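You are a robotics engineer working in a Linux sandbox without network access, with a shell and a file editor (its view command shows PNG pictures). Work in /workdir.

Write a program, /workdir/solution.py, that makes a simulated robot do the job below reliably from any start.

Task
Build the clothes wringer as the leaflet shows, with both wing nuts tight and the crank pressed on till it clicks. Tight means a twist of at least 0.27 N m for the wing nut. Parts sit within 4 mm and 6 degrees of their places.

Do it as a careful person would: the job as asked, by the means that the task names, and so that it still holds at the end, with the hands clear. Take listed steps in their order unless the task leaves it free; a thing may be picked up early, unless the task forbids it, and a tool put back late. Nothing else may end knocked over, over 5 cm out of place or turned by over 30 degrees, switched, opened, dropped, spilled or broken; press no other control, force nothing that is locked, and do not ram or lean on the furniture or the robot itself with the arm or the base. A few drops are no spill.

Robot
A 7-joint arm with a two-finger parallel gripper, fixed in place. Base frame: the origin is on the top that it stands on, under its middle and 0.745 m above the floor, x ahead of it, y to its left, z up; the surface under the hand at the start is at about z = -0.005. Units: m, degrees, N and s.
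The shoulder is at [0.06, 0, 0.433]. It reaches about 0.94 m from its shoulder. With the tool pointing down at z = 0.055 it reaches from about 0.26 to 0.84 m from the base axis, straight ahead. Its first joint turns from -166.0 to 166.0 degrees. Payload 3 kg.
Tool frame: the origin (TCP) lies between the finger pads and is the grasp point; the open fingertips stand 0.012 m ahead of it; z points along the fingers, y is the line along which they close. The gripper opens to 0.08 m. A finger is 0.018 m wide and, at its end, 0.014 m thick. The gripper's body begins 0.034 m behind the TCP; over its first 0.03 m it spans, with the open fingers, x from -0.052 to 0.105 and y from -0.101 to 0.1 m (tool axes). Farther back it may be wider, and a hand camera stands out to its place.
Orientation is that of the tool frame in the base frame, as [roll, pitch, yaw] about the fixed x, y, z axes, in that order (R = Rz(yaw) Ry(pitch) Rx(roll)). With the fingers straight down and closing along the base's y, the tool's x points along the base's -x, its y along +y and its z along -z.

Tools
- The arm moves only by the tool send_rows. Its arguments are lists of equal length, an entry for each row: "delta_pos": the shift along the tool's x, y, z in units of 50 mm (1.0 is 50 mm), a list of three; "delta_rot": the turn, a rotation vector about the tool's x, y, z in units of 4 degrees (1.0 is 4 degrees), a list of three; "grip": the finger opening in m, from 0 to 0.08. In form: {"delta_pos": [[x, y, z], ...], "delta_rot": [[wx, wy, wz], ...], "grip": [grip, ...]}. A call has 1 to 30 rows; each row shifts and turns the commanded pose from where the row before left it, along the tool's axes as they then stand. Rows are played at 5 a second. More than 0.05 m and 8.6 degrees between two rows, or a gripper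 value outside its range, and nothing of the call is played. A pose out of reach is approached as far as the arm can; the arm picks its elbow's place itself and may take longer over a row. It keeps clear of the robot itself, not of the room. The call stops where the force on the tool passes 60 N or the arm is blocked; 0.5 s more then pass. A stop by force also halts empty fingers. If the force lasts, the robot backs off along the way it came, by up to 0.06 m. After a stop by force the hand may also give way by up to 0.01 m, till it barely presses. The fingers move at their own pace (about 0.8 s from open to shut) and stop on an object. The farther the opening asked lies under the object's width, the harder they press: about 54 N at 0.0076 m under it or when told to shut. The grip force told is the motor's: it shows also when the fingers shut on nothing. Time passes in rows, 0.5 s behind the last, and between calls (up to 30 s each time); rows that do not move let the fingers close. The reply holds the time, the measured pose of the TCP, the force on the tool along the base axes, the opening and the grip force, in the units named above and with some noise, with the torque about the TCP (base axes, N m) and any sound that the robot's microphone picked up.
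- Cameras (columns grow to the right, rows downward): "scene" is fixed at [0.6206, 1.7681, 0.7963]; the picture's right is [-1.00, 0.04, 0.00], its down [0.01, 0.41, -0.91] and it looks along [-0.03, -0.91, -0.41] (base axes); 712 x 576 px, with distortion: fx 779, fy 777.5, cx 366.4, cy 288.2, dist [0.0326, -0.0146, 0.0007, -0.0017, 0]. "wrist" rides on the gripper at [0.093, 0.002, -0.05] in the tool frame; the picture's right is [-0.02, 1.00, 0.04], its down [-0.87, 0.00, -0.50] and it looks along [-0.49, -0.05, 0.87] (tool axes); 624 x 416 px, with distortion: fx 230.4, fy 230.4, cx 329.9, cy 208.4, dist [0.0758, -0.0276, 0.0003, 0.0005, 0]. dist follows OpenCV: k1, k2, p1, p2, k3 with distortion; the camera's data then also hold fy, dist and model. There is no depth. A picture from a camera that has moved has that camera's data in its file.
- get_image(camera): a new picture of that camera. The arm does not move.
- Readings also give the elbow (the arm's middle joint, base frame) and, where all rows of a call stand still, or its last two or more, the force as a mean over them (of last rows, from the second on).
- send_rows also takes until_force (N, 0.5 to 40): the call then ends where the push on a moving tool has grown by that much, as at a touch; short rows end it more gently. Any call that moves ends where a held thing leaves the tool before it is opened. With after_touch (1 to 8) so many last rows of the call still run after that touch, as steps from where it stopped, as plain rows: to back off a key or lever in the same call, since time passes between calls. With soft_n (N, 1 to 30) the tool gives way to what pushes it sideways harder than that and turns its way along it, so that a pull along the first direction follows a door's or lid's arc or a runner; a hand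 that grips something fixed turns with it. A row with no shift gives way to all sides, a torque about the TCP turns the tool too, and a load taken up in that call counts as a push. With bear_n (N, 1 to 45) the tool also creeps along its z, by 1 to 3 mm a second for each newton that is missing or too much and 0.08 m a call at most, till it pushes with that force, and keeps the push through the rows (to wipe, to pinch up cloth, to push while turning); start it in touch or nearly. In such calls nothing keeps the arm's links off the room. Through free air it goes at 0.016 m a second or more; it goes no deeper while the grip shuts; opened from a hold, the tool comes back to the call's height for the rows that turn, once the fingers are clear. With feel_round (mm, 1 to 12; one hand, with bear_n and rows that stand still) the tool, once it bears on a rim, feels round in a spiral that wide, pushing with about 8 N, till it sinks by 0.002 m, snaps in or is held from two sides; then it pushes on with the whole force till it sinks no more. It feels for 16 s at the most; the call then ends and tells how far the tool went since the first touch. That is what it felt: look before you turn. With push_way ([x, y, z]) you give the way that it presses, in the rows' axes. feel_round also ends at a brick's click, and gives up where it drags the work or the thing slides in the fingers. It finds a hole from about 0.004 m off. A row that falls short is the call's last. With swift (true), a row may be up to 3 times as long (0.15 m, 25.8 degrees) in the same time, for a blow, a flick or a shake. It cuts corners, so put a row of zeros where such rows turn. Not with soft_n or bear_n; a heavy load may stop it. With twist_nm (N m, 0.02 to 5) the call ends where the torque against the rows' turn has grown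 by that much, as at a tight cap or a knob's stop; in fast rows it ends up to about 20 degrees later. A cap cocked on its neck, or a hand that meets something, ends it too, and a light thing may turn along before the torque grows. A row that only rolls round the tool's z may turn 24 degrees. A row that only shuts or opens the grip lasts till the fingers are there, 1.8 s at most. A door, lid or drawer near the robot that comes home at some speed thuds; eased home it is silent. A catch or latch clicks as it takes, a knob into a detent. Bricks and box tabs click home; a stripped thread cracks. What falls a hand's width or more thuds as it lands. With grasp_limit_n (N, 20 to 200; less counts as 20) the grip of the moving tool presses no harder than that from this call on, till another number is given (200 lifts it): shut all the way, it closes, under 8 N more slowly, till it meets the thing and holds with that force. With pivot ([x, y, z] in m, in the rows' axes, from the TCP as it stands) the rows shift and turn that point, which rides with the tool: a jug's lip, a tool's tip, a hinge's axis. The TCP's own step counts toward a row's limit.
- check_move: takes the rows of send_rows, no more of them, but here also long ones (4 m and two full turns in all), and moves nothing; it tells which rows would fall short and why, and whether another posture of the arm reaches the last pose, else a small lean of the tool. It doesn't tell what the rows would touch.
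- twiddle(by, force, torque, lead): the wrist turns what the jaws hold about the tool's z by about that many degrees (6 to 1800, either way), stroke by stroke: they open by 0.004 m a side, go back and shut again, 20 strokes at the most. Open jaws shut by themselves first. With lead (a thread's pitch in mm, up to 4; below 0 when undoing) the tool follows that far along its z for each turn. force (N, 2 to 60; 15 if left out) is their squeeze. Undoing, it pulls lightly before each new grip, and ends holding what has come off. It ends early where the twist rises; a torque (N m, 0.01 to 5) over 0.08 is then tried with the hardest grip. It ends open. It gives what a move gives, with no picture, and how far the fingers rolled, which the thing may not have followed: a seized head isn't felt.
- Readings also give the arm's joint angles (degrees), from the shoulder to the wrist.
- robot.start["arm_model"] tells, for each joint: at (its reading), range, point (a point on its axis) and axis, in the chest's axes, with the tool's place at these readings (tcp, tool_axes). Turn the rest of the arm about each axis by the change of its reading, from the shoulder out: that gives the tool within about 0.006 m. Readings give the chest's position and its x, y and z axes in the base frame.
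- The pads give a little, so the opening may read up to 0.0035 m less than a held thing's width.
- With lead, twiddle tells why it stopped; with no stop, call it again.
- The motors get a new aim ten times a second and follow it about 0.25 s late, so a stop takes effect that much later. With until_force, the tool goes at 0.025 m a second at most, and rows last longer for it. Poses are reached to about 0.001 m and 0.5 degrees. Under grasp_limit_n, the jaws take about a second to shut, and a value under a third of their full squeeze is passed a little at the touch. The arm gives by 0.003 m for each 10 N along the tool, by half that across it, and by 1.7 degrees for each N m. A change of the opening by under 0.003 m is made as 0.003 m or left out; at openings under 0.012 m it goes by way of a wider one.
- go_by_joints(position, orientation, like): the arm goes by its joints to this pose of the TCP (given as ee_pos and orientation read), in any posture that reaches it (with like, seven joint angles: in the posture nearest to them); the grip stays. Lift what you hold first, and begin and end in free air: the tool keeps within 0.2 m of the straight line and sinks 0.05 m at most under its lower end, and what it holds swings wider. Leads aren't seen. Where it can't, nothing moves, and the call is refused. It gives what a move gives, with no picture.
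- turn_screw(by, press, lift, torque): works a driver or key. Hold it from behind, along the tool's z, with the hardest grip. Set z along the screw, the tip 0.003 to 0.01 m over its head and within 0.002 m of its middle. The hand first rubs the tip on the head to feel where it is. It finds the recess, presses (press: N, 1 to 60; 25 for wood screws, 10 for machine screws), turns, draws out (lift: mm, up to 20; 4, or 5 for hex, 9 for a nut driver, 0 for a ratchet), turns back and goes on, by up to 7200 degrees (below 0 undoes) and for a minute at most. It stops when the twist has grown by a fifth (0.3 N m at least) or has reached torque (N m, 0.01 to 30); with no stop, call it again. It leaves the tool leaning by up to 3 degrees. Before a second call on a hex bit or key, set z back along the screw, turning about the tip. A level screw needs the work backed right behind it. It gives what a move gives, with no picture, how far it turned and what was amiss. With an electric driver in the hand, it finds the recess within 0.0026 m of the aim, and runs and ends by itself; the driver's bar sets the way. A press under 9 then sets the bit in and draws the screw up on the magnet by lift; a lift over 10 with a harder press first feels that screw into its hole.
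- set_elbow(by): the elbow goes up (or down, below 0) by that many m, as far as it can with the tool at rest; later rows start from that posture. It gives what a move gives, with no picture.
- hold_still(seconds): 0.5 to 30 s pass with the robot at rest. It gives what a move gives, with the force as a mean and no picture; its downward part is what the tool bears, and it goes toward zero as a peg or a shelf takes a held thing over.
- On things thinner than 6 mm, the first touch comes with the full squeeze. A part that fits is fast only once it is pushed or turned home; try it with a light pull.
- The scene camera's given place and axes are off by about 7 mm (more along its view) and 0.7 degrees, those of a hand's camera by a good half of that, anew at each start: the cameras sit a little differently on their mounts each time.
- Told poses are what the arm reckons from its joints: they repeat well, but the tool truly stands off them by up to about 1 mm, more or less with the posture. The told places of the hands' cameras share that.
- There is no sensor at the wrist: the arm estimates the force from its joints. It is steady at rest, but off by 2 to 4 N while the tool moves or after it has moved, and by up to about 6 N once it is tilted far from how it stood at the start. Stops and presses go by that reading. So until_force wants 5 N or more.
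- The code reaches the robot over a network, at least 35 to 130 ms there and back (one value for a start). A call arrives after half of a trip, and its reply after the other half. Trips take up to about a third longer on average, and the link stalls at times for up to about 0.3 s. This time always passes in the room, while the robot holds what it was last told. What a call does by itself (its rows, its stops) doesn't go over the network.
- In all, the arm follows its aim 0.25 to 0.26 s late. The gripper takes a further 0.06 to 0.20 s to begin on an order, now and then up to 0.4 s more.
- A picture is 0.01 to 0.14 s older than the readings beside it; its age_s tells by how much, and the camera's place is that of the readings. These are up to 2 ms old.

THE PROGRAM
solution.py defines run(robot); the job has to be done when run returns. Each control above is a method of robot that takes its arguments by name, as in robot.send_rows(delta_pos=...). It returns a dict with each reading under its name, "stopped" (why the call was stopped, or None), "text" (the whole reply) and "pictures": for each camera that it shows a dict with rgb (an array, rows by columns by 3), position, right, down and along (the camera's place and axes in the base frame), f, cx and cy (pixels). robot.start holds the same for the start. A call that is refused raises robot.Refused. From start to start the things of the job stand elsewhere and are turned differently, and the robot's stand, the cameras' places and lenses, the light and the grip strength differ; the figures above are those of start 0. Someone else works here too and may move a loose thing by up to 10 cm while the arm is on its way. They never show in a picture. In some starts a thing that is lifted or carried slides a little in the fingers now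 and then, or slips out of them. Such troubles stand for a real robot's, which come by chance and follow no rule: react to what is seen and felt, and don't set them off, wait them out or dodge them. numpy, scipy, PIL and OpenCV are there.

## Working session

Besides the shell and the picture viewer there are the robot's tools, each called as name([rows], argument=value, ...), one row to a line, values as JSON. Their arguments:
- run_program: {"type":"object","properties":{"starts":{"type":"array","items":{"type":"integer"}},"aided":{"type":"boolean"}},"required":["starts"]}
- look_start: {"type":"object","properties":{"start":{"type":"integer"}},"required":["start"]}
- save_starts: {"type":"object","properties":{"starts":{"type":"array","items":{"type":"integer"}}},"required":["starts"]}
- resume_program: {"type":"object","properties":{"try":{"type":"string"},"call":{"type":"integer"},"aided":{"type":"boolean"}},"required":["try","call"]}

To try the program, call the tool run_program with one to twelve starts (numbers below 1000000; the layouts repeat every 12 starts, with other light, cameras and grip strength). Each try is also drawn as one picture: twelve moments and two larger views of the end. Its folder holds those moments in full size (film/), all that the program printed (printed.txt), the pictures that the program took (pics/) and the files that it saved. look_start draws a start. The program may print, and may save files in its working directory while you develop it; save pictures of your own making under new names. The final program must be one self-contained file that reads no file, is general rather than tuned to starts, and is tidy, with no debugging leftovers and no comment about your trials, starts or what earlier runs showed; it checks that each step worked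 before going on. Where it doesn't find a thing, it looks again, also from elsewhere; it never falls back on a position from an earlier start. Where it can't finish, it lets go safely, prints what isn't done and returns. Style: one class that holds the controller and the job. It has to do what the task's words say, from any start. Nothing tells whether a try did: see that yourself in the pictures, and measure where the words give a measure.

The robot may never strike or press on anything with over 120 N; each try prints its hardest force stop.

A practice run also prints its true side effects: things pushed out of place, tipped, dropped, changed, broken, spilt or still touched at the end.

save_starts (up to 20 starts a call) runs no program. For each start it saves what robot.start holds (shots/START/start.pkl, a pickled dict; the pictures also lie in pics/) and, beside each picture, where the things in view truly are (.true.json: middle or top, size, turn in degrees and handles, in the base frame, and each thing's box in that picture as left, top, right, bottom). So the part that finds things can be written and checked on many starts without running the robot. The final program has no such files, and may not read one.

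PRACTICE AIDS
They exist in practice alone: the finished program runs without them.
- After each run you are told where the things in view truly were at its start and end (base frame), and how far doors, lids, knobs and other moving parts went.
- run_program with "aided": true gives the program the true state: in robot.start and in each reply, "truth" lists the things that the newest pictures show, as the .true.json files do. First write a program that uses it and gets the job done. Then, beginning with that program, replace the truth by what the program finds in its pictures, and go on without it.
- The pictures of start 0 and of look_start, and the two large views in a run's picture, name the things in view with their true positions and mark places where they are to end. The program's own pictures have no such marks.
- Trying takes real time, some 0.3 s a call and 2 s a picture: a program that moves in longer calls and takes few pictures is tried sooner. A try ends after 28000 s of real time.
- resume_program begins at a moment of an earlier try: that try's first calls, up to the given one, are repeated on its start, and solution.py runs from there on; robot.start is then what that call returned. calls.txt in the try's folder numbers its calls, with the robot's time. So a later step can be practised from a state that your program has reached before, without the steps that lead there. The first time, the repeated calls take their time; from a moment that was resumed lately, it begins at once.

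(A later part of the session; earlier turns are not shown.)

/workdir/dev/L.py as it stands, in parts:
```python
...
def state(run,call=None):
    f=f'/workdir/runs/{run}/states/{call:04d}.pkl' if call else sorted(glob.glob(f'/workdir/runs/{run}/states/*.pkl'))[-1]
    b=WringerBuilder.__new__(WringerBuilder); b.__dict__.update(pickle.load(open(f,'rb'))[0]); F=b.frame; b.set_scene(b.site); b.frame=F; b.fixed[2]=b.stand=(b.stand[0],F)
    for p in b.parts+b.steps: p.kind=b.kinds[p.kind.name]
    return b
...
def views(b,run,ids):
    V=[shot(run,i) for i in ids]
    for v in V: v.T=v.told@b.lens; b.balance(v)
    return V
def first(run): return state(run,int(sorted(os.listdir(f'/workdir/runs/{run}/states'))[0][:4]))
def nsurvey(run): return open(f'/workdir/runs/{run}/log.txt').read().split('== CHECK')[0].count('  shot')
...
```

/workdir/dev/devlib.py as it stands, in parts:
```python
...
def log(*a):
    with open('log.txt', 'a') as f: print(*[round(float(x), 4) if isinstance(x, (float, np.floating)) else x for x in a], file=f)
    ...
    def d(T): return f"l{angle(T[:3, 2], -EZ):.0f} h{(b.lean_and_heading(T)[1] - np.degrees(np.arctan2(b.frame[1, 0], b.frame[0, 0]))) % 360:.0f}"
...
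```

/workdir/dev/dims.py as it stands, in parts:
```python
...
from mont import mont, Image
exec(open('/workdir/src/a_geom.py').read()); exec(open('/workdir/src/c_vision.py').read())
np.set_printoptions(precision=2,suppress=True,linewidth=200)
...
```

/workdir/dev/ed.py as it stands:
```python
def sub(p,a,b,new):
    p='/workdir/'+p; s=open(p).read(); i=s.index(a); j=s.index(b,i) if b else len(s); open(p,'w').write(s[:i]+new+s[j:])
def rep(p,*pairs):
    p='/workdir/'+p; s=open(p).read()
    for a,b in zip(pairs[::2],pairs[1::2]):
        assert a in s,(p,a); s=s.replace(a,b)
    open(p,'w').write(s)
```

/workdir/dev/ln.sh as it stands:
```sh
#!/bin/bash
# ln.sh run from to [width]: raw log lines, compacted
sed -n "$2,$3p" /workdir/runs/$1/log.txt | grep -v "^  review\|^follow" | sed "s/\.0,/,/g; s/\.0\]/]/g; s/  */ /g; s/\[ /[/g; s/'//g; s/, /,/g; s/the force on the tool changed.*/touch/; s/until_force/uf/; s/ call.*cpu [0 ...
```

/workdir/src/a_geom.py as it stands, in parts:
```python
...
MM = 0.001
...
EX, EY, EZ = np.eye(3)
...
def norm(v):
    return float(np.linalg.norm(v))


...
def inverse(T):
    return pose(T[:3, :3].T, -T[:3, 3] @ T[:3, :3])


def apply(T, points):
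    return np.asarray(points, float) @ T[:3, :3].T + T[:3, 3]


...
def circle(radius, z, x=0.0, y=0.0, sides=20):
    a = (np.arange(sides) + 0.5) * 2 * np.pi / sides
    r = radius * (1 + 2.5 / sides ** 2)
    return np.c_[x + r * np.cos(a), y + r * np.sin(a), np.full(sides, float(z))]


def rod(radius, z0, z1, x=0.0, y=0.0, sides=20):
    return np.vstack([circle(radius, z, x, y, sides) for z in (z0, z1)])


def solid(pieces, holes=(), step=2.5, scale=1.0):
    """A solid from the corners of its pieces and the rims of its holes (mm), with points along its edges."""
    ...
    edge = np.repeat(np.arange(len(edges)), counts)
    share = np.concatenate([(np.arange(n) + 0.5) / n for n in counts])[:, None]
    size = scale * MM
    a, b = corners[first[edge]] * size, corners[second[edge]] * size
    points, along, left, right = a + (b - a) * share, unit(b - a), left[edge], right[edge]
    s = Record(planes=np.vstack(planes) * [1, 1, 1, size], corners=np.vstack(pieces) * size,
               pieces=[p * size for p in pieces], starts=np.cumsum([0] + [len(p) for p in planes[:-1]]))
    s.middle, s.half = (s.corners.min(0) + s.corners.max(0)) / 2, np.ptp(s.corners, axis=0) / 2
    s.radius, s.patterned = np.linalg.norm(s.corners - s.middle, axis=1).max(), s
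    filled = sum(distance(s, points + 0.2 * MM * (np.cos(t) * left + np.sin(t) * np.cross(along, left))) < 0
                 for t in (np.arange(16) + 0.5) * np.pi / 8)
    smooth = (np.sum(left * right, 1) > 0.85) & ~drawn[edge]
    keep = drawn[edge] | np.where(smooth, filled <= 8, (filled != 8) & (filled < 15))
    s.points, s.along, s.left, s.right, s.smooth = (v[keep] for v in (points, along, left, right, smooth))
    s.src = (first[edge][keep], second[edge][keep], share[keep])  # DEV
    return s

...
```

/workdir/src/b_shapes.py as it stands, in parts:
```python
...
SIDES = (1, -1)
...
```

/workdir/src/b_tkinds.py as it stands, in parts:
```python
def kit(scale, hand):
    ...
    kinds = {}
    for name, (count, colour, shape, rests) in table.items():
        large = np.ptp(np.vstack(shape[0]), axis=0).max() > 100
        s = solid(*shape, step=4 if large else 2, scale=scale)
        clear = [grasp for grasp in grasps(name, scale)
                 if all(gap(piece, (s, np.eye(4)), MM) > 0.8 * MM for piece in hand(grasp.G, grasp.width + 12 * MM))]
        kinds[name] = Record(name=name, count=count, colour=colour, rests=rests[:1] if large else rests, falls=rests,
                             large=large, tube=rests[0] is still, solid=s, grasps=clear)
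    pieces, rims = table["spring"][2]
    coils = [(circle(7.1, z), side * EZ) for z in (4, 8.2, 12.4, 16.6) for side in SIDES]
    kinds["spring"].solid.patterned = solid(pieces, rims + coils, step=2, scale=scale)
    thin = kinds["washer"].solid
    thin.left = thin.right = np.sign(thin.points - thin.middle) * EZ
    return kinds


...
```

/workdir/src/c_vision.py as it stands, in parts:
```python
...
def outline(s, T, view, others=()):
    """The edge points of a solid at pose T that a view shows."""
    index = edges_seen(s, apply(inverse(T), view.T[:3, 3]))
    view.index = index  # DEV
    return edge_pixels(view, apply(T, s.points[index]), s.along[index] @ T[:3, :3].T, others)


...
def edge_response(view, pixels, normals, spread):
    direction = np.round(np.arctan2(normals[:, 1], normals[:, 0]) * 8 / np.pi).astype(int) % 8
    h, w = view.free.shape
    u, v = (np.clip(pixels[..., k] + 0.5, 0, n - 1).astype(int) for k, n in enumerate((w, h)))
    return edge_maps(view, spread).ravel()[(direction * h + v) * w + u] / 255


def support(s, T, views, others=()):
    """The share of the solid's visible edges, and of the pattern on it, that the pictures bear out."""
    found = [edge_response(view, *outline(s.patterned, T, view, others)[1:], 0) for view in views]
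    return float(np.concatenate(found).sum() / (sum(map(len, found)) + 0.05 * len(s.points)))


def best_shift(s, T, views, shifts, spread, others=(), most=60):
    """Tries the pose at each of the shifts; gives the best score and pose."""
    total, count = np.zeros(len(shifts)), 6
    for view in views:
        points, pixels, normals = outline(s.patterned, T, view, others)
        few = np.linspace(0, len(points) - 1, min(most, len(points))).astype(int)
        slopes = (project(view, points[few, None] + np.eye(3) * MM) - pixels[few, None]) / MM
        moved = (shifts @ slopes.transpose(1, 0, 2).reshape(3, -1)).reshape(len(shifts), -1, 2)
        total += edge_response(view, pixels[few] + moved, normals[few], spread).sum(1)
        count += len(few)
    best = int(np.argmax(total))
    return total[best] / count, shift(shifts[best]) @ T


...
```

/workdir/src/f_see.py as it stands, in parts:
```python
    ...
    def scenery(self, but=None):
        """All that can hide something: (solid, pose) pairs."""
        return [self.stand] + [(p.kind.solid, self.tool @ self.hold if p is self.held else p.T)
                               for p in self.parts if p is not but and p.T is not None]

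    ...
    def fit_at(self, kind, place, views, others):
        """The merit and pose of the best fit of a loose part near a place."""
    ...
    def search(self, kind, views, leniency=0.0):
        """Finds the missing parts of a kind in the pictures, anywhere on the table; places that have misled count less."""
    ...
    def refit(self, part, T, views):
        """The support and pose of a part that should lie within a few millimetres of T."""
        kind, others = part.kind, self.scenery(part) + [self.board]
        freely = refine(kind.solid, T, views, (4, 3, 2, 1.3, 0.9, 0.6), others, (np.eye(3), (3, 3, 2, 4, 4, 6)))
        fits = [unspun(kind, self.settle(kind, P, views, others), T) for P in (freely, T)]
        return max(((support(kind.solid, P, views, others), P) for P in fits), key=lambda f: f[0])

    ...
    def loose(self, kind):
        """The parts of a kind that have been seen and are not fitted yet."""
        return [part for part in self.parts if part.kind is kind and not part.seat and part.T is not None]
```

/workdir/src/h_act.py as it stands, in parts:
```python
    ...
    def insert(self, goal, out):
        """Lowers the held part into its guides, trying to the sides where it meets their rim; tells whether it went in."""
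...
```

```bash
cd /workdir && bash dev/ln.sh 025_start33 666 724 150 | grep -v "shot\|^travel" | cut -c1-140; for r in 24 26 27 28 31 33; do grep -A14 "^plan bar.*PINCH" runs/025_start$r/log.txt | grep -E "^plan|^took|DROP" | sed 's/  */ /g' | cut -c1-130; done
```

```text
TIGHT True -0.3992
== CHECK 13 sim 765.6
plan nut moves 2 cost 22.2 at [330.2 -54.2 7.2] up [0.3 -0.9 0. ] l20 h284 > l53 h316 drop 0 w38 G[2.5 -8.3 13.8] 
 play 13 at [339.8 -102.8 70.2] err [2.8 2.5 0.5] 1.12 [-0.2,-1.4,1] open 0.0498 q [53,43,15,117,-26,24,18] 
 play 7 at [325.4 -40.6 46.4] err [0. -0.7 -0.3] 0.26 [0.3,-0.2,1.9] open 0.0498 q [76,45,-12,135,-31,-22,28] 
inspect nut 0.58 [0.53,0.57] moved [-0.6 0.2 0.1] 1.6 
 play 2 at [326.5 -42.1 34.3] err [0.5 0.4 -0.3] 0.42 [-0.7,0.6,0.3] open 0.0498 q [75,47,-12,133,-32,-23,27] 
 play 7 {uf: 9} at [327.1 -40.8 19.4] err [0.2 0.4 0.2] 0.61 [-0.2,-1.3,2.5] open 0.0498 q [76,50,-12,132,-31,-24,27] 
 play 2 {uf: 9} at [327. -40.6 15.9] err [0. 0.2 0.2] 0.3 [-0.9,-0.9,0.8] open 0.0498 q [76,50,-12,132,-30,-24,27] 
 play 18 {uf: 5} at [327. -40.7 14.9] err [-0.1 0.1 6.2] 0.52 [-0.8,-1.5,0.4] open 0.0498 q [76,50,-12,132,-30,-24,27] stopped in row 4: tou
 play 2 {grasp_limit_n: 200} at [327. -40.8 16.1] err [0. 0.1 1.2] 0.12 [0.7,0.5,1.8] open 0.0361 q [76,50,-12,132,-30,-24,27] 
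took nut width 37.6 36.1 [0. -0.1 0.2] 32.2
DROPPED nut 0.0 0.0361
 play 6 at [327.5 -39.8 23.8] err [-1. -0.5 -16.1] 0.25 [0,-0.4,0.8] open 0.0 q [77,49,-12,133,-30,-24,27] stopped in row 3: the held thing 
 play 19 at [327.9 -40.9 125.1] err [0.3 1.2 0.5] 0.26 [-2.1,-0.8,-1] open 0.0796 q [76,27,-4,134,7,20,88] 
 play 14 at [327.4 -40. 124.8] err [0.2 0.2 0.2] 0.34 [-1,-0.7,0.4] open 0.0796 q [58,27,10,134,-14,20,23] 
 play 14 at [327.5 -39.9 124.7] err [0.1 0.1 0.1] 0.2 [-0.4,-0.9,-1] open 0.0796 q [41,30,25,132,-34,23,-43] 
 play 16 at [327. -40.3 125. ] err [0.7 0.2 0.4] 0.26 [-0.8,-1.6,0] open 0.0796 q [22,38,42,130,-53,31,-131] 
SEEK nut 4 [(np.float64(0.73),array([328.5,-68. ,7.1]))]
plan nut moves 2 cost 17.5 at [328.5 -68. 7.1] up [-0.3 -0.9 -0. ] l20 h203 > l53 h319 drop 0 w38 G[-2.5 -8.3 13.8] 
 play 30 at [288.9 -83.8 73.9] err [0.7 0.7 0.2] 0.44 [-1.6,-0.2,0.4] open 0.0496 q [65,38,-0,124,0,18,56] 
 play 4 at [286.1 -86.6 69.8] err [0.1 0.2 0.2] 0.21 [-1.6,-1.5,0.4] open 0.0496 q [69,39,-3,123,6,18,70] 
 play 7 at [341.9 -64.3 47. ] err [0.1 0.7 0.3] 0.22 [-0.1,-1.4,0.4] open 0.0496 q [103,47,-26,123,-4,16,97] 
inspect nut 0.61 [0.62,0.54] moved [-0.1 0.2 0. ] 0.3 
 play 2 at [341.3 -63.8 35. ] err [0.5 0.5 0.2] 0.17 [0.2,-0.5,-0.7] open 0.0496 q [103,49,-26,123,-3,15,98] 
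 play 8 {uf: 9} at [341.3 -63.5 19.3] err [0.8 0.7 0.7] 0.36 [-0.8,0.5,0.7] open 0.0496 q [102,51,-25,121,-3,14,98] 
 play 2 {uf: 9} at [341.7 -63. 15.4] err [0.6 0.8 0.3] 0.28 [0.7,-1.2,0.1] open 0.0496 q [102,52,-25,121,-3,13,98] 
 play 17 {uf: 5} at [341.9 -63.1 15.1] err [0.4 1. 6.6] 0.56 [-0.1,-1.7,1] open 0.0496 q [102,52,-25,121,-3,13,98] stopped in row 4: touch
 play 2 {grasp_limit_n: 200} at [342.1 -63.6 16.9] err [0. 0.5 1.8] 0.22 [2.1,-2.8,4.9] open 0.0357 q [102,51,-25,121,-3,14,98] 
took nut width 37.6 35.7 [0. -0.7 1.2] 31.9
 play 6 at [341.7 -63.1 21.2] err [0.1 -0.1 -18.9] 0.22 [0.3,-1.3,1.5] open 0.0234 q [102,51,-25,122,-3,14,98] stopped in row 3: the force o
 play 27 at [308.1 -86.9 36.2] err [0.5 0.3 -1. ] 0.28 [0,-2.6,-0.1] open 0.0232 q [75,68,-0,70,-20,91,-23] 
 play 3 {uf: 10} at [308.8 -85.6 32.3] err [0. -0.2 -0.7] 0.18 [-0.5,-1.9,0.3] open 0.0232 q [75,68,0,71,-20,91,-23] 
hold nut 7.5 [-2.8 0. 6.2] [0. 7. -0.1] 0.08 [0.09,0.1,0.11,0.09,0.1,0.12] 
 play 9 {uf: 7} at [309.4 -86.2 17.6] err [-0.5 0.3 -0.3] 0.47 [-1.7,-1.5,0] open 0.0232 q [75,71,0,68,-20,91,-23] 
 play 2 at [308.9 -86.2 17.3] err [-0.1 0. -0.6] 0.09 [0.9,-1.1,-0.4] open 0.0293 q [75,71,0,68,-20,91,-23] 
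plan bar moves 2 cost 19.0 at [-422.6 -129.6 -2.7] up [0. 0.2 1. ] l26 h279 > l28 h28 drop 0 w40 G[-31. 11.8 23.8] PINCH
took bar width 39.9 36.3 [2.6 2.9 1.4] 47.2
DROPPED bar 0.0168 0.0363
plan bar moves 2 cost 18.9 at [-417.9 -130. -2.2] up [0. 0.2 1. ] l25 h276 > l28 h28 drop 0 w40 G[-31. 11.8 23.8] PINCH
took bar width 39.9 17.0 [1.3 3.7 1.6] 46.9
plan bar moves 2 cost 18.9 at [-427.7 -38.1 -4.7] up [-0. -0.2 1. ] l24 h91 > l28 h210 drop 0 w40 G[ 31.3 -11.9 23.9] PINCH
took bar width 40.3 17.0 [-1.8 -2.7 3.1] 58.8
plan bar moves 2 cost 18.8 at [-417.1 -143. -0.5] up [0. 0.2 1. ] l25 h279 > l28 h16 drop 0 w40 G[-31.3 11.9 23.9] PINCH
took bar width 40.3 37.8 [-0.7 0.8 -1.9] 32.1
plan bar moves 2 cost 18.6 at [-421.5 -78.5 3. ] up [0. 0.3 1. ] l26 h278 > l28 h8 drop 0 w41 G[-32.3 12.1 24.1] PINCH
took bar width 41.5 44.3 [-2.5 1.9 -3.9] 46.2
plan bar moves 2 cost 20.1 at [-442.8 -6.4 -3.6] up [0. 0. 1.] l15 h318 > l18 h188 drop 0 w39 G[26.9 11.3 22.7] PINCH
plan bar moves 2 cost 21.6 at [-443. -5.4 -1.9] up [-0. -0. 1.] l19 h137 > l23 h7 drop 0 w39 G[-26.9 -13. 26. ] PINCH
plan bar moves 2 cost 20.0 at [-443.1 -6.2 -3.9] up [-0. -0. 1.] l24 h137 > l24 h9 drop 0 w17 G[-38.2 -2.1 33. ] 
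plan bar moves 2 cost 17.9 at [-435.7 -42. -1. ] up [-0.1 0. 1. ] l16 h141 > l18 h331 drop 0 w41 G[-28.7 -11.7 23. ] PINCH
took bar width 40.7 36.7 [ 0.3 -3.1 2.9] 31.9
DROPPED bar 0.0173 0.0367
```

```bash
cd /workdir && cat > dev/nu.py <<'EOF'
import re,glob,sys,numpy as np,collections
R=collections.defaultdict(list)
for f in sorted(glob.glob(f'/workdir/runs/{sys.argv[1]}_*/log.txt')):
    t=open(f).read().split('\nplan ')
    for a,nx in zip(t[1:],t[2:]+['']):
        h=a.split('\n')[0]
        if not h.startswith('nut'): continue
        m=re.search(r'took nut width ([\d.]+) ([\d.]+) \[(.*?)\]',a)
        if not m: continue
        up=np.array(re.search(r'up \[(.*?)\]',h)[1].split(),float); G=np.array(re.search(r'G\[(.*?)\]',h)[1].split(),float); l=re.findall(r' l(\d+) ',h)
        nup=re.search(r'up \[(.*?)\]',nx.split('\n')[0]) if nx.startswith('nut') else None
        res='DROP' if 'DROPPED' in a else 'seat' if 'seen nut' in a else 'up' if nup and float(nup[1].split()[2])>.9 else 'lie'
        key=('pinch' if 'PINCH' in h else 'stand' if up[2]>.9 else 'tips', '' if 'PINCH' in h else f'w{float(m[1]):.0f}'[:2]+f' Gz{G[2]:.0f}')
        R[key].append(f"{f.split('/')[-2][2:].replace('_start',':')} l{l[0]}>{l[1]} {float(m[2])-float(m[1]):+.1f} {res}")
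for k in sorted(R): print(k,' | '.join(R[k]) if k[0]!='stand' else collections.Counter(r.split()[-1] for r in R[k]))
EOF
python dev/nu.py "02[45]"
```

```text
('pinch', '') 4:0 l0>0 -1.6 lie | 4:10 l20>20 -8.6 lie | 4:6 l20>20 -1.4 lie | 5:24 l0>0 -16.1 lie | 5:26 l0>0 -1.4 lie | 5:27 l0>0 -0.9 lie | 5:30 l20>20 -1.2 lie | 5:32 l20>20 -0.4 lie
('stand', 'w1 Gz14') Counter({'seat': 28})
('stand', 'w3 Gz21') Counter({'seat': 1})
('tips', 'w3 Gz13') 4:10 l20>20 -2.1 lie | 5:29 l20>20 -1.2 lie
('tips', 'w3 Gz14') 4:6 l20>53 -1.1 up | 4:6 l20>53 -1.1 up | 5:26 l20>53 -2.7 DROP | 5:26 l20>53 -2.5 DROP | 5:33 l20>53 -1.5 DROP | 5:33 l20>53 -1.9 up
('tips', 'w3 Gz17') 5:31 l0>0 -1.7 lie | 5:31 l2>2 -1.5 lie | 5:32 l2>2 -0.9 lie
('tips', 'w3 Gz18') 5:26 l2>2 -2.1 lie | 5:27 l2>2 -1.0 lie
('tips', 'w3 Gz19') 4:1 l45>28 -0.9 up | 5:25 l45>27 -2.9 up | 5:31 l45>28 -1.3 up
('tips', 'w3 Gz20') 4:0 l45>28 -1.8 up | 4:10 l45>28 -1.7 up | 4:10 l45>28 -1.7 up | 5:24 l45>28 -1.5 up | 5:24 l45>28 -1.5 up | 5:26 l45>28 -35.3 lie | 5:26 l45>28 -1.8 DROP | 5:26 l45>28 -1.9 up | 5:27 l45>28 -1.0 up | 5:28 l45>28 -1.4 up | 5:28 l45>28 -1.4 up | 5:29 l45>28 -2.0 up | 5:30 l45>28 -1.3 up | 5:30 l45>28 -1.5 up | 5:32 l45>28 -0.9 up | 5:32 l45>28 -0.9 up | 5:33 l45>28 -0.9 up
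('tips', 'w3 Gz21') 4:1 l52>29 -1.9 up | 4:4 l45>28 -1.2 up | 4:4 l45>28 -1.2 up | 5:25 l52>29 -1.9 up | 5:31 l52>29 -1.3 up
('tips', 'w3 Gz22') 4:4 l20>20 -1.2 lie | 5:26 l20>20 -2.3 lie | 5:27 l52>29 -0.8 up | 5:28 l20>20 -1.5 lie | 5:30 l20>20 -1.5 lie
```

```bash
cd /workdir && python - <<'EOF'
import sys; sys.path.insert(0,'dev')
from ed import *
rep('src/a_geom.py','s.radius, s.patterned = np.linalg.norm(s.corners - s.middle, axis=1).max(), s','s.radius, s.pattern = np.linalg.norm(s.corners - s.middle, axis=1).max(), None')
rep('src/b_tkinds.py','''    pieces, rims = table["spring"][2]
    coils = [(circle(7.1, z), side * EZ) for z in (4, 8.2, 12.4, 16.6) for side in SIDES]
    kinds["spring"].solid.patterned = solid(pieces, rims + coils, step=2, scale=scale)
''','''    coils = [(circle(6.2, z), side * EZ) for z in (6, 10.3, 14.7) for side in SIDES]
    kinds["spring"].solid.pattern = solid([rod(6.2, 2, 18.7)], coils, step=2, scale=scale)
''')
sub('src/c_vision.py','def support(','def best_shift','''def support(s, T, views, others=(), spread=0):
    """The share of the solid's visible edges, and more loosely of the pattern on it, that the pictures bear out."""
    found = [edge_response(view, *outline(s, T, view, others)[1:], spread) for view in views]
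    share = float(np.concatenate(found).sum() / (sum(map(len, found)) + 0.05 * len(s.points)))
    return (share + support(s.pattern, T, views, others, 2)) / 2 if s.pattern else share


''')
rep('src/c_vision.py','outline(s.patterned, T, view, others)','outline(s.pattern or s, T, view, others)')
EOF
cat > dev/e1.py <<'EOF'
from L import *
run='025_start35'; b=state(run); b.mirages=[]
V=views(b,run,list(range(78,97))); p=b.loose(b.kinds['spring'])[0]; s=p.kind.solid; c=np.array([0.423, 0.448, 0.014])
print([round(support(s,p.T,[v],b.scenery(p)+[b.board]),2) for v in V[:6]])
for W in (V[:2],V[2:6]):
    for sc,T in (b.refit(p,p.T,W),b.fit_at(p.kind,c,W,b.scenery(p))):
        print(T is not None and (round(sc,2),b.terms,(apply(T,s.middle)-c)/MM,round(np.degrees(np.arctan2(T[1,2],T[0,2]))),T[2,2].round(2)))
p.T=None; b.search(p.kind,V[6:]); print([(round(f[0],2),apply(inverse(b.site),f[1][:3,3])/MM) for f in b.found])
for run in ['024_start14','024_start4','024_start7','023_start2','025_start24','025_start25','025_start30']:
    b=first(run); b.mirages=[]; V=views(b,run,range(1,nsurvey(run)+1)); k=b.kinds['spring']; old=[p.T for p in b.loose(k)]
    for p in b.loose(k): p.T=None
    b.search(k,V); print(run,[(round(float(f[0]),2),round(min(norm(apply(f[1],s.middle)-apply(T,s.middle)) for T in old)/MM),(apply(inverse(b.site),f[1][:3,3])/MM).round().astype(int).tolist(),int(abs(f[1][2,2])>.5)) for f in b.found[:4]])
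EOF
python dev/e1.py
```

```text
[0.36, 0.42, 0.37, 0.4, 0.31, 0.36]
(0.39, (0.54, 0.0, 0.07), array([-1.34, -0.4 , -0.31]), 38, np.float64(0.0))
False
(0.44, (0.43, 0.91, 0.34), array([-0.68,  0.34, -0.3 ]), 49, np.float64(0.0))
(np.float64(0.57), (0.43, 0.91, 0.34), array([-1.5 ,  0.91, -0.35]), 44, np.float64(0.0))
[(np.float64(0.55), array([ 225.34, -112.05,    6.52])), (np.float64(0.38), array([-367.01,   14.07,   14.2 ]))]
024_start14 [(0.77, 0, [381, -39, -1], 1), (0.73, 2, [399, 21, -1], 1), (0.73, 2, [399, 21, -1], 1)]
024_start4 [(0.72, 0, [438, -23, -10], 1), (0.65, 1, [396, -47, -1], 1), (0.44, 752, [-349, -132, 11], 0)]
024_start7 [(0.71, 0, [441, -65, -10], 1), (0.68, 0, [406, 10, -10], 1)]
023_start2 [(0.71, 0, [382, -39, -1], 1), (0.69, 0, [399, 20, -1], 1), (0.52, 771, [-383, -130, 6], 0), (0.4, 728, [-340, -130, 7], 0)]
025_start24 [(0.66, 0, [399, -16, 0], 1), (0.63, 0, [448, 17, -10], 1)]
025_start25 [(0.77, 0, [475, -73, -10], 1), (0.76, 0, [432, -62, -10], 1)]
025_start30 [(0.72, 0, [443, -49, -10], 1), (0.66, 0, [434, 75, -10], 1), (0.43, 806, [-356, -19, 10], 0)]
```

```bash
cd /workdir && ls && wc -l src/*.py dev/*.py && cat mk.sh && cat dev/run_main.py && cat dev/devlib.py
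```

```text
dev
mk.sh
pics
runs
shots
solution.py
src
start0
v
   191 src/a_geom.py
   125 src/b_shapes.py
   174 src/b_tkinds.py
   226 src/c_vision.py
   106 src/d_find.py
   139 src/e_arm.py
   266 src/f_see.py
   257 src/g_plan.py
   347 src/h_act.py
   106 dev/L.py
    89 dev/base.py
    54 dev/cal.py
    12 dev/d_bar.py
    21 dev/d_frame.py
    13 dev/d_hand.py
    16 dev/d_mat.py
    31 dev/d_pad.py
    64 dev/d_parts.py
    14 dev/d_ped.py
    62 dev/devlib.py
    52 dev/dims.py
    12 dev/e1.py
    17 dev/e2.py
     7 dev/ed.py
    12 dev/ld.py
    13 dev/mont.py
    15 dev/nu.py
    15 dev/run_main.py
    17 dev/run_x.py
    14 dev/sl.py
    17 dev/t.py
    18 dev/t_cal.py
    33 dev/t_cal2.py
    10 dev/t_find.py
    12 dev/t_find0.py
     6 dev/t_pan.py
    21 dev/t_plan.py
    17 dev/t_sf.py
     5 dev/t_stat.py
    18 dev/t_sv.py
     8 dev/tiles.py
  2652 total
#!/bin/bash
# mk.sh [run file] [resume state]
cd /workdir; cat src/*.py dev/devlib.py dev/${1:-run_main}.py > solution.py; [ -n "$2" ] && ls /workdir/runs/$2/states/$(printf %04d $3).pkl > dev/resume.txt; python -c "import ast;ast.parse(open('solution.py').read())"
def run(robot):
    b, label = restore(robot)
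    try:
        if label is None:
            b.survey()
            log('missing', [p.kind.name for p in b.parts if p.T is None])
        for n, seat in enumerate(b.steps):
            if not seat.done:
                checkpoint(b, n)
                seat.done = b.fit(seat)
                if not seat.done: print('FAILED', n, seat.kind.name); break
        checkpoint(b, 18)
        b.withdraw()
    except Exception:
        log(traceback.format_exc()); print(traceback.format_exc()[-500:])


import pickle, time, os, json, traceback, glob
np.set_printoptions(precision=1, suppress=True, linewidth=250)
_T0 = time.time()
_N = [0]
_LAST = [10**9, 0]
_TILES = []
_NM = {'drip pan': 'pan', 'top bar': 'bar', 'feed shelf': 'shelf', 'bearing fork': 'fork', 'pressure block': 'block', 'cloth guide': 'guide', 'coil spring': 'spring', 'steel washer': 'washer', 'wringer crank': 'crank'}
def log(*a):
    with open('log.txt', 'a') as f: print(*[round(float(x), 4) if isinstance(x, (float, np.floating)) else x for x in a], file=f)
def keep_shot(picture, b):
    os.makedirs('shots', exist_ok=True); _N[0] += 1
    p = dict(picture); p['rgb'] = cv2.imencode('.png', p['rgb'])[1]
    pickle.dump(dict(pic=p, tool=b.tool, opening=b.opening, q=b.joints, lens=b.lens, mount=b.mount, frame=b.frame, site=b.site, scale=b.scale, truth=b.robot.truth,
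                     parts=[(q.kind.name, q.T, bool(q.seat)) for q in b.parts], held=b.held and b.held.kind.name, hold=b.hold), open(f'shots/{_N[0]:03d}.pkl', 'wb'))
    log('  shot', _N[0], 'call', b.robot.calls, 'real', round(time.time() - _T0), 'cpu', round(time.process_time()), 'sim', b.reply['time'])
    return _N[0]
def true_error(b, kind, T):
    """estimate minus truth, frame axes"""
    c = apply(T, kind.solid.middle)
    found = [(norm(c - t['centre']), t) for t in b.robot.truth or [] if _NM.get(t['name'], t['name']) == kind.name]
    if not found: return ''
    t = min(found, key=lambda f: f[0])[1]
    return f"TRUE{(c - t['centre']) @ b.frame[:3, :3] / MM} tilt {t.get('tilt')}"
def describe(b, q):
    def d(T): return f"l{angle(T[:3, 2], -EZ):.0f} h{(b.lean_and_heading(T)[1] - np.degrees(np.arctan2(b.frame[1, 0], b.frame[0, 0]))) % 360:.0f}"
    return f"moves {q.moves} cost {q.cost:.1f} at {apply(inverse(b.frame), q.T[:3, 3]) / MM} up {q.T[2, :3]} {d(q.T @ q.grasp.G)} > {d(q.goal.T @ q.grasp.H)} drop {q.goal.drop / MM:.0f} w{q.grasp.width / MM:.0f} G{q.grasp.G[:3, 3] / MM} {'' if q.grasp.firm else 'PINCH'}"
def show(b, views, kind, T, size=240):
    for v in views:
        c = apply(T, kind.solid.middle); uv = project(v, c); r = min(230, (kind.solid.radius * 1.1 + .014) * v.f / max(.02, (c - v.T[:3, 3]) @ v.T[:3, 2])); z = size / (2 * r)
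        uv = np.clip(uv, 0, [624, 416]); M = np.array([[-z, 0, size / 2 + uv[0] * z], [0, -z, size / 2 + uv[1] * z]])
        im = (255 * (cv2.warpAffine(v.rgb, M, (size, size), flags=cv2.INTER_CUBIC) / 255.) ** .8).astype(np.uint8)
        for p in outline(kind.solid, T, v, [b.stand])[1] @ M[:, :2].T + M[:, 2]: cv2.circle(im, tuple((p * 16).astype(int)), 8, (255, 0, 255), -1, cv2.LINE_AA, 4)
        cv2.putText(im, f'{v.id}', (2, 12), 0, .45, (255, 255, 0), 1); os.makedirs('tiles', exist_ok=True); _TILES.append(0)
        cv2.imwrite(f'tiles/{len(_TILES):03d}_{v.id:03d}.png', im[..., ::-1])
WringerBuilder.where = lambda self: (apply(inverse(self.frame), self.tool[:3, 3]) / MM).round(1) if getattr(self, 'frame', None) is not None else self.tool[:3, 3]
class Counted:
    def __init__(self, robot): self.inner, self.calls, self.truth, self.start, self.Refused = robot, 0, None, robot.start, robot.Refused
    def __getattr__(self, name):
        def call(**k):
            if self.calls - _LAST[0] > _LAST[1]: _LAST[0] = 10**9; raise RuntimeError('step cap')
            self.calls += 1; r = getattr(self.inner, name)(**k)
            if r.get('truth'): self.truth = r['truth']['things'] if isinstance(r['truth'], dict) else r['truth']
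            extra = [l for l in r['text'].split('\n') if 'sound' in l.lower() or 'hear' in l.lower()]
            if extra: log('SOUND', self.calls, extra)
            return r
        return call
def checkpoint(b, label):
    os.makedirs('states', exist_ok=True); r, b.robot = b.robot, None; _LAST[:] = r.calls, 280 if label in (12, 13) else 150
    keep = {k: b.__dict__.pop(k) for k in ('survey',) if k in b.__dict__}
    pickle.dump((b.__dict__, r.calls, label), open(f'states/{r.calls:04d}.pkl', 'wb')); b.robot = r; b.__dict__.update(keep)
    log('== CHECK', label, 'call', r.calls, 'real', round(time.time() - _T0), 'cpu', round(time.process_time()), 'sim', b.reply['time'])
def restore(robot):
    """The builder, fresh or as it was at the resumed moment."""
    robot = Counted(robot)
    if robot.start.get('time', 1) == 0: return WringerBuilder(robot), None
    state, robot.calls, label = pickle.load(open(open('/workdir/dev/resume.txt').read().strip(), 'rb'))
    b = WringerBuilder.__new__(WringerBuilder); b.__dict__.update(state); b.robot = robot; F = b.frame; b.set_scene(b.site); b.frame = F; b.fixed[2] = b.stand = (b.stand[0], F)
    for p in b.parts + b.steps: p.kind = b.kinds[p.kind.name]
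    log('resumed', label, robot.calls, robot.start.get('ee_pos'), b.tool[:3, 3].tolist())
    return b, label
```

```bash
cd /workdir && cat src/h_act.py
```

```text
    # ------------------------------------------------------------ taking and setting down

    def inspect(self, plan):
        """Looks at a part from close by on the way to its grasp; tells whether the plan still holds."""
        part, s = plan.part, plan.part.kind.solid
        at = plan.T @ plan.grasp.G
        top = apply(part.T, s.corners)[:, 2].max()
        hover = shift(backward(at) * (top - at[2, 3] + 32 * MM)) @ at
        upright = pose(swing(at[:3, 2], -EZ)[:3, :3] @ at[:3, :3], np.r_[at[:2, 3], top + 55 * MM])
        first = [raised(T, up * MM) @ at_mm(-back, 0, 0) for up in (0, 30, 70, 110) for back in (60, 30)
                 for T in (upright, raised(hover, 20 * MM))]
        self.grip = min(plan.opening, 0.08)
        first = next((T for T in first if self.strain(T) < 9 and self.room(T) >= FREE_AIR), raised(hover, 0.05))
        views = [self.picture() for T in (first, hover) if self.travel(T)]
        arrived = norm((self.tool - hover)[:3, 3]) < 6 * MM and turn_between(self.tool, hover) < 3
        if not arrived:
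            self.shunned.append(at)
        if not views:
            return False
        self.review(views, part)
        if not self.confirm(part, plan.T, views):
            return False
        still = norm((part.T - plan.T)[:3, 3]) < 6 * MM and turn_between(part.T, plan.T) < 10
        plan.T = part.T
        at, things = plan.T @ plan.grasp.G, self.obstacles(part)
        return (arrived and still and not any(other.T is None and other.near is not None for other in self.parts)
                and min(gap(piece, thing, MM) for piece in self.hand(at, self.grip) for thing in things) > -MM)

    def take(self, plan):
        """Grasps a part from over it and lifts it; tells whether it is in the hand."""
        part, grasp, start = plan.part, plan.grasp, self.tool
        at = plan.T @ grasp.G
        self.steer(shift(backward(at) * (self.tool[2, 3] - at[2, 3] - 12 * MM)) @ at, step=0.008, rest=0)
        self.feel(shift(backward(at) * 3 * MM) @ at, 9)
        left = self.feel(at, 9)
        if left < 2.5 * MM:
            if grasp.grounded:
                self.steer(raised(at, -7 * MM), step=MM / 2, until_force=5)
            self.set_grip(0, grasp_limit_n=30 if part.kind.name in ("pan", "washer") else 200)
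            slip = inverse(self.tool) @ at
            log("took", part.kind.name, "width", round(grasp.width / MM, 1), self.opening / MM, slip[:3, 3] / MM, self.reply["grip_force"])  # DEV
            if abs(self.opening - grasp.width) < 4.5 * MM or not grasp.firm and self.opening > 6 * MM:
                self.held, self.width = part, self.opening
                self.hold = pose(rotation(rotvec(slip) * EY), slip[:3, 3] * [1, 0, 1]) @ inverse(grasp.H)
                self.steer(shift(upward(at) * 0.025) @ self.tool, step=0.008, rest=0)
                return self.held is not None
            self.set_grip(plan.opening)
        log("TAKE FAILED")  # DEV
        self.shunned.append(at)
        self.steer(start, step=0.01)
        return False

    def check_hold(self):
        """Looks at the part in the hand; tells whether it still sits as it did. A spring is too slight to be judged so."""
        kind, s = self.held.kind, self.held.kind.solid
        if kind.name == "spring":
            return True
        view = self.picture()
        palm, *fingers = self.hand(view.tool, self.opening)
        view.free = ~silhouette(view, *palm, 2)
        others, was, down = fingers + self.scenery(self.held), view.tool @ self.hold, -backward(view.tool)
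        shifts = np.array([down * a + cross(down, view.tool[:3, 1]) * b for a in range(9) for b in (-1, 0, 1)]) * MM
        rough = sorted((best_shift(s, view.tool @ about(3 * MM * EZ, turn(EY, pitch)) @ self.hold, [view], shifts, 2, others, 100)
                        for pitch in np.arange(-6, 7) * (5 if kind.name == "nut" else 2)), key=lambda f: -f[0])
        axes = swing(view.tool[:3, 2], down) @ view.tool
        fits = [refine(s, T, [view], (4, 3, 2, 1.3, 0.9, 0.6), others, (axes, (0.1, 0.1, slide, 0.3, 4 * slide, 0.3)))
                for T, slide in [(was, 0.1), (was, 2)] + [(T, 2) for _, T in rough[:4]]]
        scores = [support(s, T, [view], others) for T in fits]
        T = unspun(kind, fits[int(np.argmax(scores))], was)
        slid = np.linalg.norm(apply(T, s.corners) - apply(was, s.corners), axis=1).max()
        log("hold", kind.name, round(slid / MM, 1), (inverse(view.tool) @ T - self.hold)[:3, 3] / MM, np.degrees(rotvec(inverse(view.tool) @ T @ inverse(self.hold))), round(support(s, was, [view], others), 2), np.round(scores, 2).tolist(), true_error(self, kind, was), true_error(self, kind, T))  # DEV
        show(self, [view], kind, T)  # DEV
        if slid < 1.5 * MM or max(scores) < max(0.2, 1.15 * scores[0]):
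            return True
        log("SLID")  # DEV
        self.hold = inverse(view.tool) @ T
        return False

    def bite(self, goal):
        """How far past the rim of its guides a part has to sink to be surely in them; a tilted one binds early."""
        return MM / np.tan(np.radians(goal.tilt)) if goal.tilt else 3 * MM if goal.seat.kind.name == "spring" else 6 * MM

    def lower(self, end, out):
        """Moves the tool against a direction to a pose, or till the held part is stopped; gives the way that is left."""
        for force in (7, 9):
            if not self.held or self.steer(end, step=0.003, until_force=force) or (self.tool - end)[:3, 3] @ out < 3 * MM:
                break
        return (self.tool - end)[:3, 3] @ out

    def insert(self, goal, out):
        """Lowers the held part into its guides, trying to the sides where it meets their rim; tells whether it went in."""
        kind, depth, beyond = self.held.kind, goal.seat.entry - goal.drop, MM * (goal.drop == 0)
        rings = ((0, 1), (1.2, 6), (2.4, 10))[:2 + goal.seat.missed]
        asides = [swing(EZ, out)[:3, :3] @ turn(EZ, a)[:3, 0] * radius * MM for radius, count in rings
                  for a in np.arange(count) * 360 / count]
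        end = goal.T @ inverse(self.hold)
        self.steer(shift(out * (depth + 7 * MM)) @ end)
        for aside in asides:
            self.steer(shift(out * (depth + 3 * MM) + aside) @ end)
            left = self.lower(shift(aside - out * beyond) @ end, out) - beyond
            if not self.held:
                return False
            log("left", round(left / MM, 1), "of", round(depth / MM, 1), aside @ self.frame[:3, :3] / MM, true_error(self, kind, self.tool @ self.hold))  # DEV
            inside = left < max(2.5 * MM, depth - self.bite(goal))
            steady = not (kind.large or not inside and not aside.any()) or self.check_hold()
            if inside and (steady or self.misfit(kind, self.tool @ self.hold, goal.T) < 5 * MM):
                return True
            self.steer(shift(out * (depth + (3 if steady else 14) * MM - left)) @ self.tool)
            if not steady:
                return False
        goal.seat.missed = True
        return False

    def misfit(self, kind, T, goal):
        """How far a part at pose T is, at its worst point, from lying as it would at the goal."""
        corners = kind.solid.corners
        return min(np.linalg.norm(apply(unspun(kind, P, goal), corners) - apply(goal, corners), axis=1).max()
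                   for P in lookalikes(kind, T))

    def deliver(self, goal, firm):
        """Brings the held part to the goal or, failing that, to a free place; gives the goal that it has reached."""
        part, kind = self.held, self.held.kind
        for attempt in range(7):
            out = goal.T[:3, 2] if goal.seat and kind.name == "crank" else EZ
            over, hold = 14 * MM + (goal.seat.entry - goal.drop if goal.seat else 0), self.hold
            arrived = self.travel(shift(out * over) @ goal.T @ inverse(hold))
            if arrived and self.held and (not firm or self.check_hold()):
                if not goal.seat:
                    self.lower(raised(goal.T, -MM) @ inverse(hold), EZ)
                if self.held and (not goal.seat or self.insert(goal, out)):
                    return goal
            if not self.held:
                return None
            slid = hold is not self.hold
            if not slid:
                self.shunned.append(goal.T @ inverse(hold))
            again = attempt < 4 and (not arrived or slid and not (goal.seat and kind.name == "bar"))
            goals = again and (self.seat_goals(goal.seat) if goal.seat else self.berth_goals(kind, goal.rest, 0))
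            plan = goals and self.plan(part, goals, self.obstacles(part)) or self.plan_aside(part)
            log("REPLAN", arrived, slid, plan and bool(plan.goal.seat))  # DEV
            if not plan:
                break
            goal = plan.goal
        self.set_down()
        return None

    def set_down(self):
        """Sets the held part down, by touch, where it was taken from."""
        part = self.held
        at = part.T @ inverse(self.hold)
        if any(self.travel(raised(at, up)) for up in (0.03, 0.08) if self.held) and self.held:
            self.steer(raised(at, -0.01), step=0.004, until_force=7)
        elif self.held:
            self.steer(raised(self.tool, self.floors[0] - self.tool[2, 3]), step=0.005, until_force=7)
        if self.held:
            self.let_go()
            part.T, part.near = None, part.T[:3, 3]

    def let_go(self):
        """Opens the fingers a little and draws them off."""
        self.held.T, self.held = self.tool @ self.hold, None
        self.set_grip(self.opening + LET_GO + MM)
        away = self.way_out(self.aim)
        self.steer(self.aim @ at_mm(0, 0, -35) if away is None else away, step=0.006)

    def press_on(self, seat):
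        """Pushes the held crank along its shaft until it clicks, then draws the rollers back to the middle."""
        def short():
            return (self.tool @ self.hold - seat.T)[:3, 3] @ out

        def clicked():
            return "snap" in self.heard or "click" in self.heard

        out, pushes = seat.T[:3, 2], []
        while self.held and len(pushes) < 30 and short() > -8 * MM and not (pushes and pushes[-1] - min(pushes) > 14):
            last, stride = clicked(), out * max(MM, short() / 2)
            self.play([shift(-stride * k / 4) @ self.aim for k in (1, 2, 3, 4, 4, 4)])
            pushes.append(self.reply["ft_force"] @ out)
            log("press", last, short() / MM, pushes[-1])  # DEV
            if last:
                break
        for _ in range(2):
            self.steer(shift(-out * short()) @ self.tool, step=MM)
        return clicked()

    def see_seated(self, part, seat, views):
        """The support and pose of a part that was let go on its way into a seat."""
        kind, s, others = part.kind, part.kind.solid, self.scenery(part)
        goal = min(lookalikes(kind, seat.T), key=lambda T: turn_between(T, part.T))
        if kind.name in ("nut", "crank"):
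            starts = [goal @ turn(EZ, a) for a in range(0, 180 if kind.name == "nut" else 360, 6)]
            shifts = np.arange(-9, 9, 0.5)[:, None] * MM * goal[:3, 2]
        else:
            starts = [goal, pose(part.T[:3, :3], goal[:3, 3])]
            shifts = np.arange(-MM, seat.entry + 3 * MM, MM / 2)[:, None] * EZ
        rough = sorted((best_shift(s, T, views, shifts, 1, others, 100) for T in starts), key=lambda f: -f[0])
        fits = [refine(s, T, views, (2, 1.3, 0.9, 0.6), others, (goal, (0.5, 0.5, 1, 1, 1, 3)))
                for T in [goal] + [T for _, T in rough[:2]]]
        scores = [support(s, T, views, others) for T in fits]
        best = 0 if scores[0] > 0.85 * max(scores) and len(starts) == 2 else int(np.argmax(scores))
        log("seen", kind.name, len(views), np.round(scores, 2).tolist(), (fits[best] - goal)[:3, 3] @ self.frame[:3, :3] / MM, round(turn_between(unspun(kind, fits[best], goal), goal), 1), "merit", round(self.merit(kind, fits[best], views, others), 2), "seat", true_error(self, kind, goal))  # DEV
        show(self, views, kind, fits[best])  # DEV
        return scores[best], fits[best]

    def check_seat(self, part, seat):
        """Looks whether a part sits in its seat, and notes where it is."""
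        views = [self.picture()]
        if self.pushed_frame(views) is not None:
            self.follow_frame()
        for more in (2, 0):
            score, T = self.see_seated(part, seat, views)
            off = norm(apply(T, part.kind.solid.middle * EZ) - apply(seat.T, part.kind.solid.middle * EZ))
            if score > 0.2 and off < 3.7 * MM and abs(T[:3, 2] @ seat.T[:3, 2]) > np.cos(np.radians(6)):
                part.T, part.seat = T if part.kind.name in ("nut", "crank") else seat.T, seat
                return True
            if more:
                views += self.look_round(seat.T[:3, 3], 60, more)
        log("NOT SEATED")  # DEV
        part.T = T
        if score < 0.3:
            self.lose(part)
        return False

    def carry_out(self, plan):
        """Makes a planned move; tells whether it has filled a seat."""
        log("plan", plan.part.kind.name, describe(self, plan))  # DEV
        goal = self.inspect(plan) and self.take(plan) and self.deliver(plan.goal, plan.grasp.firm)
        if not goal:
            return False
        fast = not (goal.seat and plan.part.kind.name == "crank") or self.press_on(goal.seat)
        if self.held is None:
            return False
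        self.let_go()
        if not goal.seat:
            plan.part.T = goal.rest
            if plan.goal.seat and plan.goal.seat.missed:
                self.follow_frame()
        return bool(goal.seat) and fast and self.check_seat(plan.part, goal.seat)

    # ------------------------------------------------------------ the wing nuts

    def snug(self, idle):
        """Turns on in small steps to learn whether a nut has come home, and tightens it if so.

        The torque readings are coarse, so the last few are averaged and their mean on the free thread is taken off.
        """
        twists = []
        for _ in range(40):
            self.play([self.aim @ turn(EZ, 1.5)] * 3)
            twists.append(self.reply["moment"][2] - np.mean(idle))
            log("snug", round((np.degrees(rotvec(inverse(self.tool) @ self.aim)[2])) / 1.7, 2), round(twists[-1], 2), self.joints[6], self.opening)  # DEV
            if len(twists) > 1 and min(twists[-2:]) > 1.5 * TIGHT or sum(twists[-4:]) / 4 > TIGHT:
                return True
            if len(twists) > 9 and np.mean(twists[-6:]) < TIGHT / 5:
                break
        return False

    def tighten(self, part):
        """Runs a wing nut down its stud in half turns until it is tight; tells whether it is."""
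        seat, pitch = part.seat, 1.5 * self.scale * MM
        home = self.frame[2, 3] + (POST_TOP + BAR_THICK + 3) * self.scale * MM
        wide, hub = 46 * self.scale * MM, part.kind.grasps[0].G
        upright = pose(swing(part.T[:3, 2], EZ)[:3, :3] @ part.T[:3, :3], np.r_[seat.T[:2, 3], max(part.T[2, 3], home)])
        at = min((T @ hub for T in lookalikes(part.kind, upright)), key=lambda T: abs(self.posture(T).roll + 45))
        self.grip = wide
        if not (self.travel(raised(at, 0.03)) and self.steer(raised(at, 0.01)) and self.steer(at, until_force=12)):
            return False
        tight, sweep, idle = False, 90 - self.posture(at).roll, [0.05] * 4
        for stroke in range(22):
            self.set_grip(0, grasp_limit_n=200)
            count = int(np.ceil(sweep / (15 if at[2, 3] - hub[2, 3] > home + 2 * pitch else 6)))
            sink = min(pitch * sweep / 360, at[2, 3] - hub[2, 3] - home)
            turned = self.play([raised(self.aim, -sink * k / count) @ turn(EZ, sweep * k / count) for k in range(1, count + 1)],
                               twist_nm=0.45)
            log("stroke", stroke, turned, round((self.tool[2, 3] - hub[2, 3] - home) / MM, 1), 0, self.reply["moment"], self.reply["ft_force"], self.joints[6], self.opening)  # DEV
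            if turned and self.reply["moment"][2] < 0.35:
                idle.append(self.reply["moment"][2])
            else:
                tight = self.snug(idle)
            self.aim = self.tool
            self.set_grip(wide)
            if tight:
                break
            here = pose(swing(self.tool[:3, 2], -EZ)[:3, :3] @ self.tool[:3, :3], at[:3, 3] - EZ * sink)
            back = 180 * (self.posture(here).roll > 30)
            at = here @ turn(EZ, -back)
            self.play([here @ turn(EZ, -back * k / 8) for k in range(1, 9)])
            self.steer(at)
            sweep = 90 - self.posture(at).roll
        self.steer(raised(self.tool, 0.035), step=0.008)
        views = [self.picture()]
        if self.pushed_frame(views) is not None:
            self.follow_frame()
        part.T = self.see_seated(part, seat, views)[1]
        log("TIGHT", tight, (part.T[2, 3] - home) / MM)  # DEV
        return tight and part.T[2, 3] < home + 2 * MM and "crack" not in self.heard

    # ------------------------------------------------------------ the job

    def make_way(self, seat):
        """Moves aside the loose parts that filling a seat would hem in."""
        for part in self.parts:
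            if part.kind is not seat.kind and not part.seat and part.T is not None:
                things = self.obstacles(part)
                if (gap((part.kind.solid, part.T), self.stand, 0.1) < 0.1
                        and not self.within_reach(part, things + [(seat.kind.solid, seat.T)]) and (plan := self.plan_aside(part))):
                    self.carry_out(plan)

    def fit(self, seat):
        """Does one step of the leaflet; tells whether it worked."""
        self.make_way(seat)
        stuck = self.rounds = 0
        for attempt in range(16):
            self.hunt(seat.kind)
            plan, self.heard = self.plan_step(seat), ""
            if not plan:
                for part in self.loose(seat.kind):
                    self.examine(part)
                plan = self.plan_next(seat)
            if plan and self.carry_out(plan):
                return seat.kind.name != "nut" or self.tighten(plan.part) or self.tighten(plan.part)
            if not plan:
                log("NO PLAN", seat.kind.name)  # DEV
                stuck += 1
                if stuck > 3:
                    break
                for part in self.loose(seat.kind):
                    self.lose(part)
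        return False

    def survey(self):
        """Finds the frame and the parts of the kit; tells whether the frame was found."""
        views = next(filter(None, map(self.find_frame, range(6))), None)
        if views:
            self.steps = self.seats()
            self.parts = [Record(kind=kind, T=None, seat=None, near=None) for kind in self.kinds.values() for _ in range(kind.count)]
            for kind in self.kinds.values():
                self.search(kind, views)
        return bool(views)

    def withdraw(self):
        """Lets go of what is held and takes the hand clear of the work."""
        if self.held:
            self.set_down()
        if self.site is not None:
            self.travel(self.stance(220, -100, 320, 250))
```

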